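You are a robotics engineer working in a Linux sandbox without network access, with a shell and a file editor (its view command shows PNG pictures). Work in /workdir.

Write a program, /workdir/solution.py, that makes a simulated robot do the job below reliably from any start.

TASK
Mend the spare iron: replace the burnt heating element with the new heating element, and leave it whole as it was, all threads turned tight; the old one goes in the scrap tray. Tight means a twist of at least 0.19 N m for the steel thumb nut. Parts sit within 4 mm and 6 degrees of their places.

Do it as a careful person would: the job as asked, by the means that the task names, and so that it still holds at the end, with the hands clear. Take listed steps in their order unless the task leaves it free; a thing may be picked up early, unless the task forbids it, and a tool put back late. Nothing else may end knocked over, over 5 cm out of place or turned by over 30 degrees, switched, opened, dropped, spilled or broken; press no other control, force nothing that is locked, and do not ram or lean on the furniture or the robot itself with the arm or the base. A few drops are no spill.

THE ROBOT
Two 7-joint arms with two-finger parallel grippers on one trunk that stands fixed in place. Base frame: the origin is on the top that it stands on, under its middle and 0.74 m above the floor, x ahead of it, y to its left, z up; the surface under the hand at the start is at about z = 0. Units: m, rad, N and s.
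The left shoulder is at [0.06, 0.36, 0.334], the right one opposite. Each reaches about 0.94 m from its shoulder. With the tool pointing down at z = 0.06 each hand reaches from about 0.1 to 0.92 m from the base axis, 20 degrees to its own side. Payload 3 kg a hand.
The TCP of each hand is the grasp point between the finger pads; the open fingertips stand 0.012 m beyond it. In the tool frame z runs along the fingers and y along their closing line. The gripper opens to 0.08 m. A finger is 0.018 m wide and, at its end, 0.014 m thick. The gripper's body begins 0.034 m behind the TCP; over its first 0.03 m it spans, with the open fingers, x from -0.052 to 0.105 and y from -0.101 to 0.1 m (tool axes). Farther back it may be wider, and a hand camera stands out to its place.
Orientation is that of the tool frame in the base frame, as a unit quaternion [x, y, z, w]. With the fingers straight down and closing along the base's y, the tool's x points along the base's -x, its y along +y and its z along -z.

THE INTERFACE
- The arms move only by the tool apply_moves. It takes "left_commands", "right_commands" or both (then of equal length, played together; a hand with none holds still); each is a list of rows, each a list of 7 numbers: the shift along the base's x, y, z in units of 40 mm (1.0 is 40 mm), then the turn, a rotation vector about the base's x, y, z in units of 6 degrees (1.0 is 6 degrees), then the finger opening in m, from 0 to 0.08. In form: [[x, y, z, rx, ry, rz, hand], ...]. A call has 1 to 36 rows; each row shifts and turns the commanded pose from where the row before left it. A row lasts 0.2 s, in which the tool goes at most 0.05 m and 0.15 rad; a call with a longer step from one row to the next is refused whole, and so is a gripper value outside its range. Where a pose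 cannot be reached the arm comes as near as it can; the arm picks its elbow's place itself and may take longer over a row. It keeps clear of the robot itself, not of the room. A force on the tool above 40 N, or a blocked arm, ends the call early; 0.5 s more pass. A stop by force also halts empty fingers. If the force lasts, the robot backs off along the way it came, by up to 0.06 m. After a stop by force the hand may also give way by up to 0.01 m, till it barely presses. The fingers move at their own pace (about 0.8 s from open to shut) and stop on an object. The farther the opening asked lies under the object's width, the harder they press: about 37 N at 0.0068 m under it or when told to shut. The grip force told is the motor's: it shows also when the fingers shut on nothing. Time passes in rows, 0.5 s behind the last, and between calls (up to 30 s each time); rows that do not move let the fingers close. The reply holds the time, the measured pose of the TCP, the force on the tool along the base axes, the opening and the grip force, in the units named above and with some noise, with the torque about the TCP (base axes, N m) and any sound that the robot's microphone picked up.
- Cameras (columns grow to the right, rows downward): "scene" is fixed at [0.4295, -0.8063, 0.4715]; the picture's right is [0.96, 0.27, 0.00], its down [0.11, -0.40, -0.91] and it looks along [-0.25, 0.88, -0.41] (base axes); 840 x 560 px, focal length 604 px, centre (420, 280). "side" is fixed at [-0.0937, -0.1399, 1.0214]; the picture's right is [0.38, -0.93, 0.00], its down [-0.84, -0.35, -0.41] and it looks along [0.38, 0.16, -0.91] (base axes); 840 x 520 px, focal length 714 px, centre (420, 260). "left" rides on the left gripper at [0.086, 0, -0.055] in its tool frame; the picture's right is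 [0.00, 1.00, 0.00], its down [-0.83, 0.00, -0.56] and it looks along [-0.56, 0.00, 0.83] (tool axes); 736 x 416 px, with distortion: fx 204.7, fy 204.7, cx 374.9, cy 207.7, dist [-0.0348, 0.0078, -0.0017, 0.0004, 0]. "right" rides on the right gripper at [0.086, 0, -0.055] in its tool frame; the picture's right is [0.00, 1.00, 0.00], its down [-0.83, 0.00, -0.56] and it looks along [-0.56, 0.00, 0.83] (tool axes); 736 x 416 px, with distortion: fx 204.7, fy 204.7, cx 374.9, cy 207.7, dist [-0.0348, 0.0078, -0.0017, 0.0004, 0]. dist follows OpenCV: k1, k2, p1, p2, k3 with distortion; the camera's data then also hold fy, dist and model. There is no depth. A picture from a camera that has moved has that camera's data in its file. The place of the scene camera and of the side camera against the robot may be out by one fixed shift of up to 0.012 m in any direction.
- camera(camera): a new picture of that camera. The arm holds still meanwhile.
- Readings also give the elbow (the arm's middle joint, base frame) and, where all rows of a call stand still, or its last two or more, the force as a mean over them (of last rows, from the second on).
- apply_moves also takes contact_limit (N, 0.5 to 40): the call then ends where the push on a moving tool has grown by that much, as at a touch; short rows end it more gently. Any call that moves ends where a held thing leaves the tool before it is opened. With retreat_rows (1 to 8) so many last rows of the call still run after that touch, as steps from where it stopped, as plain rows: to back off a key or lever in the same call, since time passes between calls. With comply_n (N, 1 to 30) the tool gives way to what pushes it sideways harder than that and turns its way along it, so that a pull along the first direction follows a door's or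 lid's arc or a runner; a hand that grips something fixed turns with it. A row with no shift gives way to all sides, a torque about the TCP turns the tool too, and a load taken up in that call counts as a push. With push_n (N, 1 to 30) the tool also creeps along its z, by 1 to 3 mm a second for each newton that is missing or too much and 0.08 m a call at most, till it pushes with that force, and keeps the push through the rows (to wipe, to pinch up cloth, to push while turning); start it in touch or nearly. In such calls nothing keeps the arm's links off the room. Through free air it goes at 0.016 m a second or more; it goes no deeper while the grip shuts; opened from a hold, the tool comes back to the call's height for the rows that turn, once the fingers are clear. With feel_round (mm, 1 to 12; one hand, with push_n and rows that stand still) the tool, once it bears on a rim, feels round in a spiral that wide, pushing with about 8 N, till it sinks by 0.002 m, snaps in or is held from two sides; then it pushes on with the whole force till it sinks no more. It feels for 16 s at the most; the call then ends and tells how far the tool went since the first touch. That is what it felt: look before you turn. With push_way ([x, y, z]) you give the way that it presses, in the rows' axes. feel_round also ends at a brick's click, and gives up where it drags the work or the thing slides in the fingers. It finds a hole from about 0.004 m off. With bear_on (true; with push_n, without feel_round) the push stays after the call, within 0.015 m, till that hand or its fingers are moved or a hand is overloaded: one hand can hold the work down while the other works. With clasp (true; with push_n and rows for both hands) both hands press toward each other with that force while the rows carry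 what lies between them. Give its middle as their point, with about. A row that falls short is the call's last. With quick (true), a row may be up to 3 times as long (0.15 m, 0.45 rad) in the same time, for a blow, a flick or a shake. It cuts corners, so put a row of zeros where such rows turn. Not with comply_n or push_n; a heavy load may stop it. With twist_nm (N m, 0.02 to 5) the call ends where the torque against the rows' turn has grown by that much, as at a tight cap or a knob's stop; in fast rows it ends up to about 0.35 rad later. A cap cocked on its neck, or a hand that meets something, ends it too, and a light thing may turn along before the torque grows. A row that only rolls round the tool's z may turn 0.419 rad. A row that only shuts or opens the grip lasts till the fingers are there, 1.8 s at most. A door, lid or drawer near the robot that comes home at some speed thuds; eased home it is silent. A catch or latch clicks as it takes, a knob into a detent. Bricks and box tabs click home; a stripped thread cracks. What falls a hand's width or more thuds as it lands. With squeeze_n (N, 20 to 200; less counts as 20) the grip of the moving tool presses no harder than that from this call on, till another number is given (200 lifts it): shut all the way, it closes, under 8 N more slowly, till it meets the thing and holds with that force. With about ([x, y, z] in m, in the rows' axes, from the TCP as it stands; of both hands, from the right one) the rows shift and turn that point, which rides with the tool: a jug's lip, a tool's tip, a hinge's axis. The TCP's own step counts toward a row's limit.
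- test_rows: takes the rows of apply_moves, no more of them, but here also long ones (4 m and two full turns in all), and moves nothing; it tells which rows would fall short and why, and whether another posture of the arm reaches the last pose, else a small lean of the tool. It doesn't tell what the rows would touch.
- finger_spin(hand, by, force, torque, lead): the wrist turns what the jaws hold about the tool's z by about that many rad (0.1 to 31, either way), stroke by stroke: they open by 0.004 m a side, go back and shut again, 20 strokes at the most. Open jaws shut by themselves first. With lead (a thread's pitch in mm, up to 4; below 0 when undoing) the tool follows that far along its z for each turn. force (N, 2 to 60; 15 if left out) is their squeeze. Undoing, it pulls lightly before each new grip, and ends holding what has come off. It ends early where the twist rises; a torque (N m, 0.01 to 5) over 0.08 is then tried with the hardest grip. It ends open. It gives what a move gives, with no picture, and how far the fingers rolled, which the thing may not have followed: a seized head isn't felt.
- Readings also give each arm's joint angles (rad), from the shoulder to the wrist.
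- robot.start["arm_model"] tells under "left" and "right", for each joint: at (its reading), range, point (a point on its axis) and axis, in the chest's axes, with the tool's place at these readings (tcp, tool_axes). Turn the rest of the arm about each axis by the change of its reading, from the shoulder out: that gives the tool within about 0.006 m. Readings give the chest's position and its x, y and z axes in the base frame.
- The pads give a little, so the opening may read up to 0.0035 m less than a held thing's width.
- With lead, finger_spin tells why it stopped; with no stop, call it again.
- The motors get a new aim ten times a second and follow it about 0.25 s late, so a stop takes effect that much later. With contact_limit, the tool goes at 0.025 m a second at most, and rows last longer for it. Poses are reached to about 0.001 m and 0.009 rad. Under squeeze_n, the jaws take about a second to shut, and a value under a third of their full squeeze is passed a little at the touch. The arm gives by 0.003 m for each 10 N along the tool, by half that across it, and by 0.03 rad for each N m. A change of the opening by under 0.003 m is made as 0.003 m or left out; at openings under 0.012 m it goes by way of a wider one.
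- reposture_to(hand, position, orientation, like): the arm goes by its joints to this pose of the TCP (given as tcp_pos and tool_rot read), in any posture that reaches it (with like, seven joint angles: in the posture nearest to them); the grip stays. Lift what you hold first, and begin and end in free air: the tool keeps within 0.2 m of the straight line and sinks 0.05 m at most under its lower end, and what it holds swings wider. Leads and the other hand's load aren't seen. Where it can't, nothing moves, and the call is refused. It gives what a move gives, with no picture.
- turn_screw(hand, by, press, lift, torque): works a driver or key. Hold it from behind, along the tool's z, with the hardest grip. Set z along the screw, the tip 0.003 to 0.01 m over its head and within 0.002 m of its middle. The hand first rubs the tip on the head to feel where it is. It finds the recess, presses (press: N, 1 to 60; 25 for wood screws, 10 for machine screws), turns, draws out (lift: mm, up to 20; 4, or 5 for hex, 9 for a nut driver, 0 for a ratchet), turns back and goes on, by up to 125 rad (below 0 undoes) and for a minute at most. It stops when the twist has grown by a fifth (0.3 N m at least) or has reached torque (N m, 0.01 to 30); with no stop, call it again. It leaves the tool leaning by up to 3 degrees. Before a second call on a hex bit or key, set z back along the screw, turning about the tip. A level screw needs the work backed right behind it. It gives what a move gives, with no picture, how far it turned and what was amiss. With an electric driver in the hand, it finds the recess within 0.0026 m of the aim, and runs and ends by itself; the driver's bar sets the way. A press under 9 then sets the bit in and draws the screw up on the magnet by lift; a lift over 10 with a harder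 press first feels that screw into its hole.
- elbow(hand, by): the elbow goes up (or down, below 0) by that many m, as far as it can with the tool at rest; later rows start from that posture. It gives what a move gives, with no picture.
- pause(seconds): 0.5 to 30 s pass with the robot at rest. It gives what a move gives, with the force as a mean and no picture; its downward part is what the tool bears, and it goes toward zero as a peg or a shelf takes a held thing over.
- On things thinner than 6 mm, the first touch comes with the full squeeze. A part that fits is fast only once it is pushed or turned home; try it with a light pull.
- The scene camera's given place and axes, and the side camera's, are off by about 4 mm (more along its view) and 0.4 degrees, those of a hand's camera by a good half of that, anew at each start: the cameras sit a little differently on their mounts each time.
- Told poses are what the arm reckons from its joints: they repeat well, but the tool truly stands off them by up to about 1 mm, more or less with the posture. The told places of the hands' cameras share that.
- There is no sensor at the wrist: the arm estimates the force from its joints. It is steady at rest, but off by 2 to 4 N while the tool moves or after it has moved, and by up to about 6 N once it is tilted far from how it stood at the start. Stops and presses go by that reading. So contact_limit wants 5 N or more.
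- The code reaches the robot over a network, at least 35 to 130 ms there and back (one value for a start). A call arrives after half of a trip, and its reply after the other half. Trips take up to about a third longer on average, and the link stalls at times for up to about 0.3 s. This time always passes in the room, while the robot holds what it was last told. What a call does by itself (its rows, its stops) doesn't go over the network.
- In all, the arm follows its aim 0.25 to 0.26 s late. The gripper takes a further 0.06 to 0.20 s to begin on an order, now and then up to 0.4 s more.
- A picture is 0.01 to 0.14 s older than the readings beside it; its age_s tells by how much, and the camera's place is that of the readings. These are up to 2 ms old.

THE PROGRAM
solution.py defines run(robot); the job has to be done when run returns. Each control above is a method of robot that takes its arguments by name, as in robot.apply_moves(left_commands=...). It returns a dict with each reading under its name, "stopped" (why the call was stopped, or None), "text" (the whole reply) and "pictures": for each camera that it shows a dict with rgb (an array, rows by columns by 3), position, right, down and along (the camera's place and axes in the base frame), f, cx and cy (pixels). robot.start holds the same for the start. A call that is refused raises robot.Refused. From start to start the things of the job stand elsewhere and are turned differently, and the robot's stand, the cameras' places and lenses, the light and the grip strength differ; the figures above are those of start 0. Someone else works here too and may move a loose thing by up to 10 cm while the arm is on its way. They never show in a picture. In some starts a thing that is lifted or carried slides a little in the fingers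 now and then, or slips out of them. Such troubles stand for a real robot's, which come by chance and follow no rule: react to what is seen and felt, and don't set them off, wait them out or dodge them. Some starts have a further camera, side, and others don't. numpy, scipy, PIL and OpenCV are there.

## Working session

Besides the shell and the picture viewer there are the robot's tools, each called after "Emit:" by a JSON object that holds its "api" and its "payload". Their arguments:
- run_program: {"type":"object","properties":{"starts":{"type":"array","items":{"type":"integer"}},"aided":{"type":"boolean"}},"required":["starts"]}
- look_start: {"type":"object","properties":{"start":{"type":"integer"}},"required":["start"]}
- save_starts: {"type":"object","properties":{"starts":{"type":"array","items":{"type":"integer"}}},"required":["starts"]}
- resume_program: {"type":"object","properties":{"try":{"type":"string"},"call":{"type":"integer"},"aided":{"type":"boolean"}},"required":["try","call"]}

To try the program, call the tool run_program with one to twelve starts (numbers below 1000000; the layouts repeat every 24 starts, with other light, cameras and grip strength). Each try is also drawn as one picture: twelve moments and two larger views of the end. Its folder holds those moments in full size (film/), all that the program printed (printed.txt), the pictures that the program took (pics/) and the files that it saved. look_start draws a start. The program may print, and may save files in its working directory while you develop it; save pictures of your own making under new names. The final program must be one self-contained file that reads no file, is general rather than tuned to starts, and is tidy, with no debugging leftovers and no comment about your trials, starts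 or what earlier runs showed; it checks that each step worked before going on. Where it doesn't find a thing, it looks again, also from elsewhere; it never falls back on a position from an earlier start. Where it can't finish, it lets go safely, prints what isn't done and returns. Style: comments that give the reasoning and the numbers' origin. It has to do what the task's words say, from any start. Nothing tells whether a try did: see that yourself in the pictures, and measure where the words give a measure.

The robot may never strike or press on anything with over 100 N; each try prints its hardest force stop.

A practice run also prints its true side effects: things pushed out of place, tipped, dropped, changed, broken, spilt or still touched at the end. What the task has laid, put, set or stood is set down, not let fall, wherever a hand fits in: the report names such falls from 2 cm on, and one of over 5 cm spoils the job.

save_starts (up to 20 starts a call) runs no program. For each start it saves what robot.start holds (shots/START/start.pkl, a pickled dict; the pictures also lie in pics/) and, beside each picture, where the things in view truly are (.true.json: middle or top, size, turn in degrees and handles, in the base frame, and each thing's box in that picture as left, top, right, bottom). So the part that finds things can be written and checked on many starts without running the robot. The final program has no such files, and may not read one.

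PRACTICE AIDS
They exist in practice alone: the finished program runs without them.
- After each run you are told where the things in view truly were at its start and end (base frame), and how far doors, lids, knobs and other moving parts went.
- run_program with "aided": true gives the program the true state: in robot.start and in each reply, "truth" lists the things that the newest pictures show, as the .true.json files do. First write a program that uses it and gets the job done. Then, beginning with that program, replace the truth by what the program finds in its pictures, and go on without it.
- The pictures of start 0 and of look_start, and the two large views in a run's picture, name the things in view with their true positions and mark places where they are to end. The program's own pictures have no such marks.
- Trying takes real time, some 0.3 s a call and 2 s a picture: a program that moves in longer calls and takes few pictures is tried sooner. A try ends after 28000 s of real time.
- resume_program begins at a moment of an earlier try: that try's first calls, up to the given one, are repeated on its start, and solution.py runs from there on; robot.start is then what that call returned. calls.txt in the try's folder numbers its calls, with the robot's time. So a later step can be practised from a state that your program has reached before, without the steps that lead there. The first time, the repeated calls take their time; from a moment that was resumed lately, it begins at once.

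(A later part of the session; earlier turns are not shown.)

```bash
cd /workdir
for r in runs/027_*; do b=$(basename $r); mkdir -p dev/data/$b; cp -al $r/pics dev/data/$b/ 2>/dev/null || cp -r $r/pics dev/data/$b/; done; du -sh dev/data; for s in 2 9 7 20 13 15 16 19 4 8 10 12; do echo "--- $s"; grep -E '!!|DROPPED|found part' runs/027_start$s/say.txt | sed -E 's/ p[0-9]+ / /' | cut -c1-150; done
```

```text
502M	dev/data
--- 2
[28 50s] found part new element at [345.7, -302.1, 20.0] yaw 156.3 tilt 0.0 ERR [-0.3, -1.1, 1.0] -0.7
[274 1034s] !! bring: Astray the new element is not in the fingers
[279 1049s] found part new element at [344.1, -312.1, 20.0] yaw 157.4 tilt 0.0 ERR [0.1, -1.1, 1.0] 0.4
[299 1100s] found part new element at [389.3, -300.9, 18.6] yaw -0.2 tilt 10.1 ERR [0.3, 1.1, 1.6] 0.8 Ttilt 11
--- 9
[26 48s] found part new element at [310.2, -295.7, 17.8] yaw -87.4 tilt 1.9 ERR [1.2, 2.3, -1.2] -1.4
[262 961s] found part new element at [335.3, -351.4, 16.0] yaw -1.0 tilt 0.0 ERR [0.3, 4.6, -3.0] 0.0
--- 7
[23 39s] found part new element at [226.5, -443.0, 18.4] yaw -85.0 tilt 2.7 ERR [0.5, 4.0, -0.6] 0.0
[370 1543s] found part new element at [333.3, -401.0, 16.8] yaw 0.4 tilt 6.9 ERR [0.3, 1.0, 0.8] 0.4 Ttilt 7
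[493 1778s] !! put: Trouble the left hand did not get to [ 0.235 -0.187  0.178] stopped in row 4 (left hand): the arm was blocked (forearm on somethin
[494 1780s] !! put: Trouble the left hand did not get to [0.226 0.068 0.167] stopped in row 2 (left hand): the arm was blocked (forearm on something o
--- 20
[28 49s] found part new element at [277.6, -382.9, 13.4] yaw -117.8 tilt 2.2 ERR [3.6, 0.1, -3.6] -2.8 Ttilt 4
[280 927s] found part new element at [384.9, -354.8, 20.0] yaw -0.3 tilt 0.0 ERR [-1.1, 0.2, 1.0] -1.3
[293 954s] !! put: Astray the new element is not in the fingers
[298 966s] found part new element at [434.1, -319.9, 15.7] yaw 9.3 tilt 6.0 ERR [0.1, 1.1, -0.3] 0.3 Ttilt 7
[327 1035s] found part new element at [384.8, -354.5, 20.1] yaw -0.0 tilt 0.0 ERR [-1.2, 0.5, 1.1] -0.0
[554 1604s] !! bring: Astray the rear nut is not in the fingers
[559 1624s] found part rear nut at [568.9, 336.7, 8.5] yaw 144.0 tilt 0.0 ERR [-0.1, -0.3, -0.5]
--- 13
[25 46s] found part new element at [247.9, -294.7, 20.0] yaw -9.1 tilt 0.0 ERR [1.9, 1.3, 1.0] -0.1
[395 1189s] !! track: Astray the front nut is not where it was
[400 1211s] found part front nut at [296.5, -19.6, 12.8] yaw 165.8 tilt 90.0 ERR [-57.5, -180.6, 3.8]
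[400 1211s] !! plan: Trouble neither hand can take the front nut where it lies
--- 15
[24 47s] found part new element at [272.3, -299.6, 20.0] yaw -105.7 tilt 0.0 ERR [2.3, 2.4, 1.0] -0.7
[312 1131s] found part new element at [343.6, -304.3, 20.0] yaw -0.2 tilt 0.0 ERR [0.6, 0.7, 1.0] -0.2
--- 16
[26 49s] found part new element at [319.5, -263.4, 20.0] yaw -73.0 tilt 0.0 ERR [-0.5, 2.6, 1.0] -0.0
[277 1034s] found part new element at [390.4, -310.9, 20.0] yaw 0.4 tilt 0.0 ERR [-0.6, 0.1, 1.0] 0.4
--- 19
[25 46s] found part new element at [335.9, -261.7, 17.6] yaw -98.8 tilt 2.7 ERR [0.9, 2.3, -1.4] -0.8
[193 830s] !! put: Astray the front nut is not in the fingers
[200 852s] found part front nut at [225.5, 64.0, 49.0] yaw 86.9 tilt 87.4 ERR [-180.5, 121.0, 40.0]
[207 874s] !! track: Astray the front nut is not where it was
[216 901s] found part front nut at [223.3, 64.7, 20.8] yaw -92.0 tilt 90.0 ERR [-182.7, 121.7, 11.8]
[216 901s] !! plan: Trouble neither hand can take the front nut where it lies
--- 4
[25 47s] found part new element at [272.4, -269.3, 20.0] yaw -70.3 tilt 0.0 ERR [0.4, 3.7, 1.0] -0.3
[138 520s] DROPPED rear nut lean 37 from [0.3   0.273 0.147]
[138 520s] !! bring: Astray the rear nut is not in the fingers
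[146 545s] found part rear nut at [229.6, 292.4, 12.5] yaw -137.6 tilt 0.0 ERR [0.6, 0.4, -0.5]
[169 609s] found part rear nut at [491.0, 412.7, 8.5] yaw -1.2 tilt 0.0 ERR [-0.0, 0.7, -0.5]
[181 637s] DROPPED rear nut lean 29 from [0.36  0.473 0.158]
[181 637s] !! bring: Astray the rear nut is not in the fingers
[190 686s] found part rear nut at [276.6, 337.4, 16.3] yaw 97.5 tilt 58.0 ERR [117.6, -93.6, 7.3]
[190 686s] !! plan: Trouble neither hand can take the rear nut where it lies
--- 8
[26 46s] found part new element at [235.0, -340.5, 16.9] yaw -62.5 tilt 2.3 ERR [1.0, 3.5, -2.1] -1.5
[95 472s] DROPPED rear nut lean 35 from [0.376 0.186 0.148]
[95 472s] !! bring: Astray the rear nut is not in the fingers
[108 532s] found part rear nut at [232.5, 119.2, 45.9] yaw 11.0 tilt 62.8 ERR [-126.5, 51.2, 33.9] Ttilt 90
[114 552s] !! track: Astray the rear nut is not where it was
[121 577s] found part rear nut at [166.3, -39.0, 13.0] yaw -179.5 tilt 92.8 ERR [-68.7, 101.0, -121.0]
[121 577s] !! plan: Trouble neither hand can take the rear nut where it lies
--- 10
[29 50s] found part new element at [377.8, -285.2, 20.0] yaw 4.3 tilt 0.0 ERR [-0.2, 1.8, 4.0] 0.3 Ttilt 6
[206 967s] DROPPED handle lean -31 from [0.335 0.231 0.16 ]
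[206 967s] !! bring: Astray the handle is not in the fingers
[211 984s] found part handle at [352.3, 216.8, 41.0] yaw -18.0 tilt 0.0 ERR [0.3, -0.2, -0.0] 0.0
[245 1061s] DROPPED cover lean -6 from [0.452 0.151 0.129]
[245 1061s] !! bring: Astray the cover is not in the fingers
[250 1075s] found part cover at [425.3, 164.9, 26.4] yaw -40.5 tilt 0.0 ERR [1.3, 0.9, 0.4] -0.5
[285 1140s] DROPPED burnt element lean -7 from [0.338 0.124 0.132]
[285 1140s] !! bring: Astray the burnt element is not in the fingers
[292 1154s] found part burnt element at [335.4, 143.7, 33.6] yaw 30.3 tilt 10.2 ERR [3.4, -5.3, -1.4] 1.3 Ttilt 14
[305 1182s] !! track: Astray the scrap tray is not where it was
[332 1234s] DROPPED new element lean -6 from [ 0.306 -0.128  0.153]
[332 1234s] !! bring: Astray the new element is not in the fingers
[337 1245s] found part new element at [398.9, -100.3, 16.0] yaw 19.4 tilt 0.0 ERR [-0.1, -0.3, 10.0] 0.4 Ttilt 174
[356 1294s] found part new element at [374.2, -301.4, 20.4] yaw 1.2 tilt 4.7 ERR [1.2, 1.6, 10.4] 0.2 Ttilt 177
[445 1472s] !! bring: Trouble the new element does not go where it belongs
--- 12
[27 48s] found part new element at [277.2, -324.4, 20.0] yaw 33.7 tilt 0.0 ERR [-0.8, 0.6, 1.0] -0.3
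[144 492s] DROPPED rear nut lean 31 from [0.299 0.058 0.162]
[144 492s] !! bring: Astray the rear nut is not in the fingers
[151 512s] found part rear nut at [288.6, -7.7, 30.8] yaw 178.3 tilt 90.0 ERR [-95.4, -65.7, 18.8] Ttilt 90
[151 512s] !! plan: Trouble neither hand can take the rear nut where it lies
```

```bash
cd /workdir; wc -l src/*; ls runs | tail -30; ls dev
```

```text
   79 src/a_base.py
  114 src/b_shape.py
  104 src/c_parts.py
  232 src/d_see.py
  282 src/e_arm.py
  199 src/f_bench.py
  610 src/g_job.py
 1620 total
023_start9
024_start0
024_start1
024_start14
024_start6
024_start7
024_start9
025_start0
025_start14
025_start17
025_start2
025_start20
025_start21
025_start22
025_start3
025_start7
025_start9
026_start2
027_start10
027_start12
027_start13
027_start15
027_start16
027_start19
027_start2
027_start20
027_start4
027_start7
027_start8
027_start9
P.json
P2.json
a.jpg
a.png
b.jpg
build.sh
bundle.py
c.jpg
d.jpg
d1.txt
d2.txt
data
dry.py
dry2.py
dry3.py
dry4.py
e1.py
e10.py
e11.py
e12.py
e13.py
e2.py
e3.py
e4.py
e5.py
e6.py
e7.py
e8.py
e9.py
ed.py
geo.py
kin.py
lib.py
m0.npy
m1.npy
m_scene0.jpg
m_scene1.jpg
m_side0.jpg
m_side1.jpg
map.py
mk.sh
mont.py
ortho.py
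rep.py
res.py
s.sh
shelf.py
src_025
src_027
sum.py
swv.py
t1.py
t10.py
t11.py
t12.py
t13.py
t14.py
t15.py
t16.py
t17.py
t18.py
t19.py
t2.py
t20.py
t21.py
t22.py
t23.py
t24.py
t25.py
t26.py
t27.py
t28.py
t29.py
t3.py
t30.py
t31.py
t4.py
t5.py
t6.py
t7.py
t8.py
t9.py
v.py
why.py
wrap.py
x1.py
x2.py
x3.py
xlib.py
```

```bash
cd /workdir; cat src/a_base.py src/b_shape.py src/c_parts.py
```

```text
import contextlib
import copy
import functools
import itertools

import cv2
import numpy as np
from scipy.spatial import ConvexHull
from scipy.spatial.transform import Rotation

UP = np.array([0.0, 0.0, 1.0])


class Trouble(Exception):
    """A step did not work; the text says what was seen or felt."""


# ---------------------------------------------------------------------------
# Poses are 4 x 4 matrices. Lengths are in metres; angles that are written
# out are in degrees.
# ---------------------------------------------------------------------------

def pose_of(place=(0, 0, 0), rotvec=(0, 0, 0)):
    pose = np.eye(4)
    pose[:3, :3] = cv2.Rodrigues(np.asarray(rotvec, float))[0]
    pose[:3, 3] = place
    return pose


def shift(x=0.0, y=0.0, z=0.0):
    return pose_of((x, y, z))


def turn(x=0.0, y=0.0, z=0.0):
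    return pose_of(rotvec=np.radians([x, y, z]))


def inverse(pose):
    return np.linalg.inv(pose)


def carry(pose, points):
    return np.asarray(points, float) @ pose[:3, :3].T + pose[:3, 3]


def rotvec_of(matrix):
    return Rotation.from_matrix(matrix[:3, :3]).as_rotvec()


def yaw_of(pose):
    return np.degrees(np.arctan2(pose[1, 0], pose[0, 0]))


def tilt_of(pose):
    return np.degrees(np.arccos(np.clip(pose[2, 2], -1, 1)))


def nudged(pose, step, about):
    """The pose shifted by step[:3] and turned by step[3:] about a point."""
    return pose_of(about + step[:3], step[3:]) @ pose_of(-about) @ pose


def pose_gap(start, end):
    """The shift and the turn, in the base's axes, from one pose to another."""
    return np.r_[end[:3, 3] - start[:3, 3], rotvec_of(end[:3, :3] @ start[:3, :3].T)]


def at_height(pose, z):
    return shift(z=z - pose[2, 3]) @ pose


def unit(vectors):
    return vectors / np.maximum(np.linalg.norm(vectors, axis=-1, keepdims=True), 1e-12)


def dot(a, b):
    return np.sum(a * b, axis=-1)


# ---------------------------------------------------------------------------
# Shapes. A thing is a few convex lumps and flat marks. The same lumps give
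# the edges to look for, tell what hides what, and keep the hand clear.
# ---------------------------------------------------------------------------

# What an edge looks like when it is crossed from the inside out.
ANY, DARK, BRIGHT, RED, BRASS, UNSEEN = range(6)


def box(xs, ys, zs):
    return np.array([(x, y, z) for x in xs for y in ys for z in zs], float)


def ring(x, y, z, rx, ry=None, power=2.0, count=24):
    """A level circle or ellipse; a power over 2 makes it squarer."""
    angle = np.arange(count) * 2 * np.pi / count
    c, s = (np.sign(v) * np.abs(v) ** (2 / power) for v in (np.cos(angle), np.sin(angle)))
    return np.column_stack([x + rx * c, y + (ry or rx) * s, np.full(count, z)])


def drum(x, y, zs, radius):
    return np.vstack([ring(x, y, z, radius) for z in zs])


def rod(start, end, radius):
    """A round bar between two points of the same height."""
    side = np.cross(UP, unit(np.subtract(end, start)))
    angle = np.arange(12)[:, None] * np.pi / 6
    section = radius * (np.cos(angle) * side + np.sin(angle) * UP)
    return np.vstack([section + start, section + end])


class Shape:
    """lumps: (points, look of the outline, look of the sharp edges).
    marks: (closed curve, the way its face points, look)."""

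    def __init__(self, lumps, marks=(), spacing=0.003):
        self.planes, self.corners, edges = [], [], []
        for points, outline, crease in lumps:
            hull = ConvexHull(points)
            self.planes.append(np.unique(hull.equations.round(7), axis=0))
            self.corners.append(points[hull.vertices])
            for face, others in enumerate(hull.neighbors):
                for k, other in enumerate(others):
                    n1, n2 = hull.equations[[face, other], :3]
                    if face < other and n1 @ n2 < 0.99999:
                        a, b = points[np.delete(hull.simplices[face], k)]
                        edges.append((a, b, n1, n2, n1 + n2, outline,
                                      crease if n1 @ n2 < 0.6 else UNSEEN))
        for curve, face, look in marks:
            for a, b in zip(curve, np.roll(curve, -1, axis=0)):
                edges.append((a, b, face, face, (a + b) / 2 - curve.mean(axis=0), look, look))
        a, b, n1, n2, out, outline, crease = map(np.array, zip(*edges))
        length = np.linalg.norm(b - a, axis=1)
        count = np.ceil(length / spacing).astype(int)
        edge = np.repeat(np.arange(len(a)), count)
        share = np.concatenate([(np.arange(n) + 0.5) / n for n in count])
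        self.points = a[edge] + share[:, None] * (b - a)[edge]
        self.along, self.length = unit(b - a)[edge], (length / count)[edge]
        self.n1, self.n2, self.out = n1[edge], n2[edge], out[edge]
        # Where two lumps join there is no edge to see.
        inward = 0.0005 * (self.n1 - self.n2)
        joint = np.minimum(self.distance(self.points + inward), self.distance(self.points - inward)) < -1e-5
        self.outline, self.crease = (np.where(joint, UNSEEN, look[edge]) for look in (outline, crease))
        self.vertices = np.vstack(self.corners)
        self.middle = (self.vertices.min(axis=0) + self.vertices.max(axis=0)) / 2
        self.radius = np.linalg.norm(self.vertices - self.middle, axis=1).max()
        # For clearance: the corners and edges, thinned to a point a centimetre.
        probes = np.vstack([self.vertices, self.points])
        self.probes = probes[np.unique(np.round(probes / 0.01), axis=0, return_index=True)[1]]

    def distance(self, points):
        """A lower bound of each point's distance from the shape."""
        return np.min([(points @ p[:, :3].T + p[:, 3]).max(axis=-1) for p in self.planes], axis=0)

    def hides(self, eye, points):
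        """Whether the line of sight to each point runs through a lump."""
        hidden = np.zeros(len(points), bool)
        for p in self.planes:
            # Lumps are shrunk by 0.3 mm, so that none hides its own edges.
            gap = p[:, :3] @ eye + p[:, 3] + 0.0003
            rate = (points - eye) @ p[:, :3].T + 1e-12
            cross = -gap / rate
            enter = np.where(rate < 0, cross, 0).max(axis=1).clip(0)
            leave = np.where(rate > 0, cross, 1).min(axis=1).clip(None, 1)
            hidden |= enter < leave
        return hidden


class Thing:
    """A shape at a pose. slack: how far the pose may be off along and about
    x, y and z. After a fit, seen is the length in pixels of its edges that
    were in view, and match the share of them that the pictures bear out."""

    def __init__(self, shape, pose, slack=None, pivot=None):
        self.shape, self.pose, self.slack, self.pivot = shape, pose, slack, pivot
        self.seen = self.match = 0.0

    @property
    def middle(self):
        return carry(self.pose, self.shape.middle)

    @property
    def bottom(self):
        return carry(self.pose, self.shape.vertices)[:, 2].min()

    def distance(self, points):
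        return self.shape.distance(carry(inverse(self.pose), points))

    def hides(self, eye, points):
        back = inverse(self.pose)
        return self.shape.hides(carry(back, eye), carry(back, points))


# ---------------------------------------------------------------------------
# The things of the job, with their measured sizes. The iron's parts are drawn
# where they sit in the whole iron: the origin is on the bench under the
# middle of its mat, and the nose points along -y.
# ---------------------------------------------------------------------------

STUDS = (0.058, -0.0396)     # y of the rear and of the front stud
STUD_TOP = 0.141


def outline(ys, halves, z):
    """The iron's plan at height z, from half widths along y, given in mm."""
    return np.array([(side * half, y, z) for y, half in zip(ys, halves) for side in (-1, 1)]) / 1000


def sole_shape():
    plate = ((-111, -100, -80, -60, -40, -20, 0, 25, 50, 80, 110.6),
             (0.5, 12.3, 28.8, 41, 49.5, 55.4, 58.8, 59.7, 59.4, 55.1, 47.1))
    rib = ((-58, -38, 0, 77), (3, 17, 25, 25))
    lumps = [(np.vstack([outline(*plate, 16.5), outline(*plate, 17.8)]), BRIGHT, UNSEEN),
             (np.vstack([outline(*rib, 18), outline(*rib, 27)]), UNSEEN, UNSEEN)]
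    return Shape(lumps + [(drum(0, y, (0.027, STUD_TOP), 0.0029), ANY, UNSEEN) for y in STUDS])


def element_shape():
    """A tube bent round the sole's rib, with a terminal block across its ends."""
    bends = [(0.032, 0.082), (0.032, 0.0), (0.0234, -0.04), (0.008, -0.064)]
    bends += [(-x, y) for x, y in bends[::-1]]
    tube = [rod((*a, 0.0228), (*b, 0.0228), 0.0045) for a, b in zip(bends, bends[1:])]
    block = box((-0.0342, 0.0342), (0.0803, 0.0948), (0.018, 0.042))
    terminals = [(ring(x, 0.0876, 0.042, 0.003, count=12), UP, ANY) for x in (-0.022, 0.022)]
    return Shape([(block, ANY, ANY)] + [(piece, ANY, UNSEEN) for piece in tube], terminals)


def cover_shape():
    """A shell with a bevelled top, two holes and a black knob with a white ring."""
    ys = np.array([-102, -85, -60, -40, -20, 0, 25, 50, 80, 110.4])
    halves = np.array([0.5, 17.3, 34.3, 43.5, 49.9, 54.2, 55.8, 55.3, 50.8, 43.3])
    shell = np.vstack([outline(ys, halves, 18), outline(0.975 * ys - 0.6, 0.978 * halves, 49.6),
                       outline(0.947 * ys + 1.4, 0.929 * halves, 52)])
    foot = ring(0, 0.009, 0.0521, 0.016)
    knob = np.vstack([foot, ring(0, 0.009, 0.0706, 0.0147)])
    marks = [(ring(0, y, 0.052, 0.004, count=12), UP, ANY) for y in STUDS]
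    marks += [(foot, UP, DARK), (ring(0, 0.009, 0.0706, 0.0104), UP, BRIGHT),
              (ring(0, 0.009, 0.0706, 0.0091), UP, DARK)]
    return Shape([(shell, ANY, UNSEEN), (knob, DARK, UNSEEN)], marks)


def handle_shape():
    """Two bored posts with flared feet, an oval bar between them, a red lamp."""
    lumps = []
    for y, foot in zip(STUDS, (0.0289, 0.0189)):
        sections = [ring(0, y, *size, power=3.2) for size in (
            (0.052, foot, 0.0186), (0.085, 0.0157, 0.0147), (0.112, 0.0161, 0.0159), (0.126, 0.0146, 0.0146))]
        lumps += [np.vstack(sections[:2]), np.vstack(sections[1:])]
    bar = [ring(0, 0.1104, y, 0.0157 * k, 0.0114 * k, power=2.4)[:, [0, 2, 1]]
           for y, k in ((-0.032, 0.87), (-0.01, 0.97), (0.009, 1), (0.028, 0.97), (0.05, 0.87))]
    lamp = box((-0.0192, -0.014), (-0.047, -0.0307), (0.1045, 0.1176))
    bores = [(ring(0, y, 0.126, 0.0042, count=12), UP, DARK) for y in STUDS]
    return Shape([(lump, DARK, UNSEEN) for lump in lumps + [np.vstack(bar)]] + [(lamp, RED, UNSEEN)], bores)


def nut_shape():
    """A fluted head on a collar, drawn about its own axis at the height of its seat."""
    head = np.vstack([ring(0, 0, 0.1318, 0.0128), ring(0, 0, 0.143, 0.0118)])
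    bore = [(ring(0, 0, z, 0.0032, count=12), face, DARK) for z, face in ((0.143, UP), (0.126, -UP))]
    return Shape([(head, ANY, ANY), (drum(0, 0, (0.126, 0.133), 0.0092), ANY, ANY)], bore, spacing=0.0015)


SOLE, ELEMENT, COVER, HANDLE, NUT = sole_shape(), element_shape(), cover_shape(), handle_shape(), nut_shape()
# The mat's edges are rounded, so it looks a little less than 155 x 260 x 8 mm.
MAT = Shape([(box((-0.0771, 0.0771), (-0.1294, 0.1294), (0.0017, 0.0068)), DARK, UNSEEN)])
TRAY = Shape([(np.vstack([box((-0.063, 0.063), (-0.107, 0.107), (0.0,)),
                          box((-0.065, 0.065), (-0.11, 0.11), (0.029,))]), RED, UNSEEN)], spacing=0.006)
# An A3 sheet that leans back at 59 degrees, and the prop behind it.
LEAFLET = Shape([(np.array([(x, y, z) for y in (-0.21, 0.21) for x, z in corners]), look, UNSEEN)
                 for corners, look in ((((-0.0965, 0.005), (0.061, 0.262), (0.063, 0.261)), BRIGHT),
                                       (((-0.09, 0.0), (0.061, 0.25), (0.0965, 0.0)), UNSEEN))], spacing=0.008)


def gripper(opening):
    """The lumps of the hand in its tool frame; the last five show in its camera."""
    lumps = [box((-0.052, -0.026), (-0.018, 0.018), (-0.08, -0.044)),     # plug box
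             box((0.026, 0.105), (-0.014, 0.014), (-0.09, -0.043)),       # camera
             drum(0, 0, (-0.26, -0.105), 0.05),                           # wrist
             box((-0.026, 0.026), (-0.101, 0.101), (-0.105, -0.034))]     # body
    for side in (-1, 1):
        pad = opening / 2 + np.array([0.0, 0.004, 0.014, 0.016, 0.036])
        lumps.append(box((-0.009, 0.009), side * pad[[0, 2]], (-0.004, 0.014)))
        lumps.append(np.vstack([box((-0.009, 0.009), side * pad[[1, 3]], (-0.002,)),
                                box((-0.014, 0.014), side * pad[[2, 4]], (-0.034,))]))
    return lumps


def solid(*lumps):
    """A shape that is only kept clear of, not looked for."""
    return Shape([(lump, UNSEEN, UNSEEN) for lump in lumps], spacing=0.01)


# The tray is found by its outline, but only its walls are in the way.
TRAY_WALLS = solid(*(box(x * np.array([0.062, 0.065]), (-0.11, 0.11), (0.0, 0.029)) for x in (-1, 1)),
                   *(box((-0.065, 0.065), y * np.array([0.107, 0.11]), (0.0, 0.029)) for y in (-1, 1)))
```

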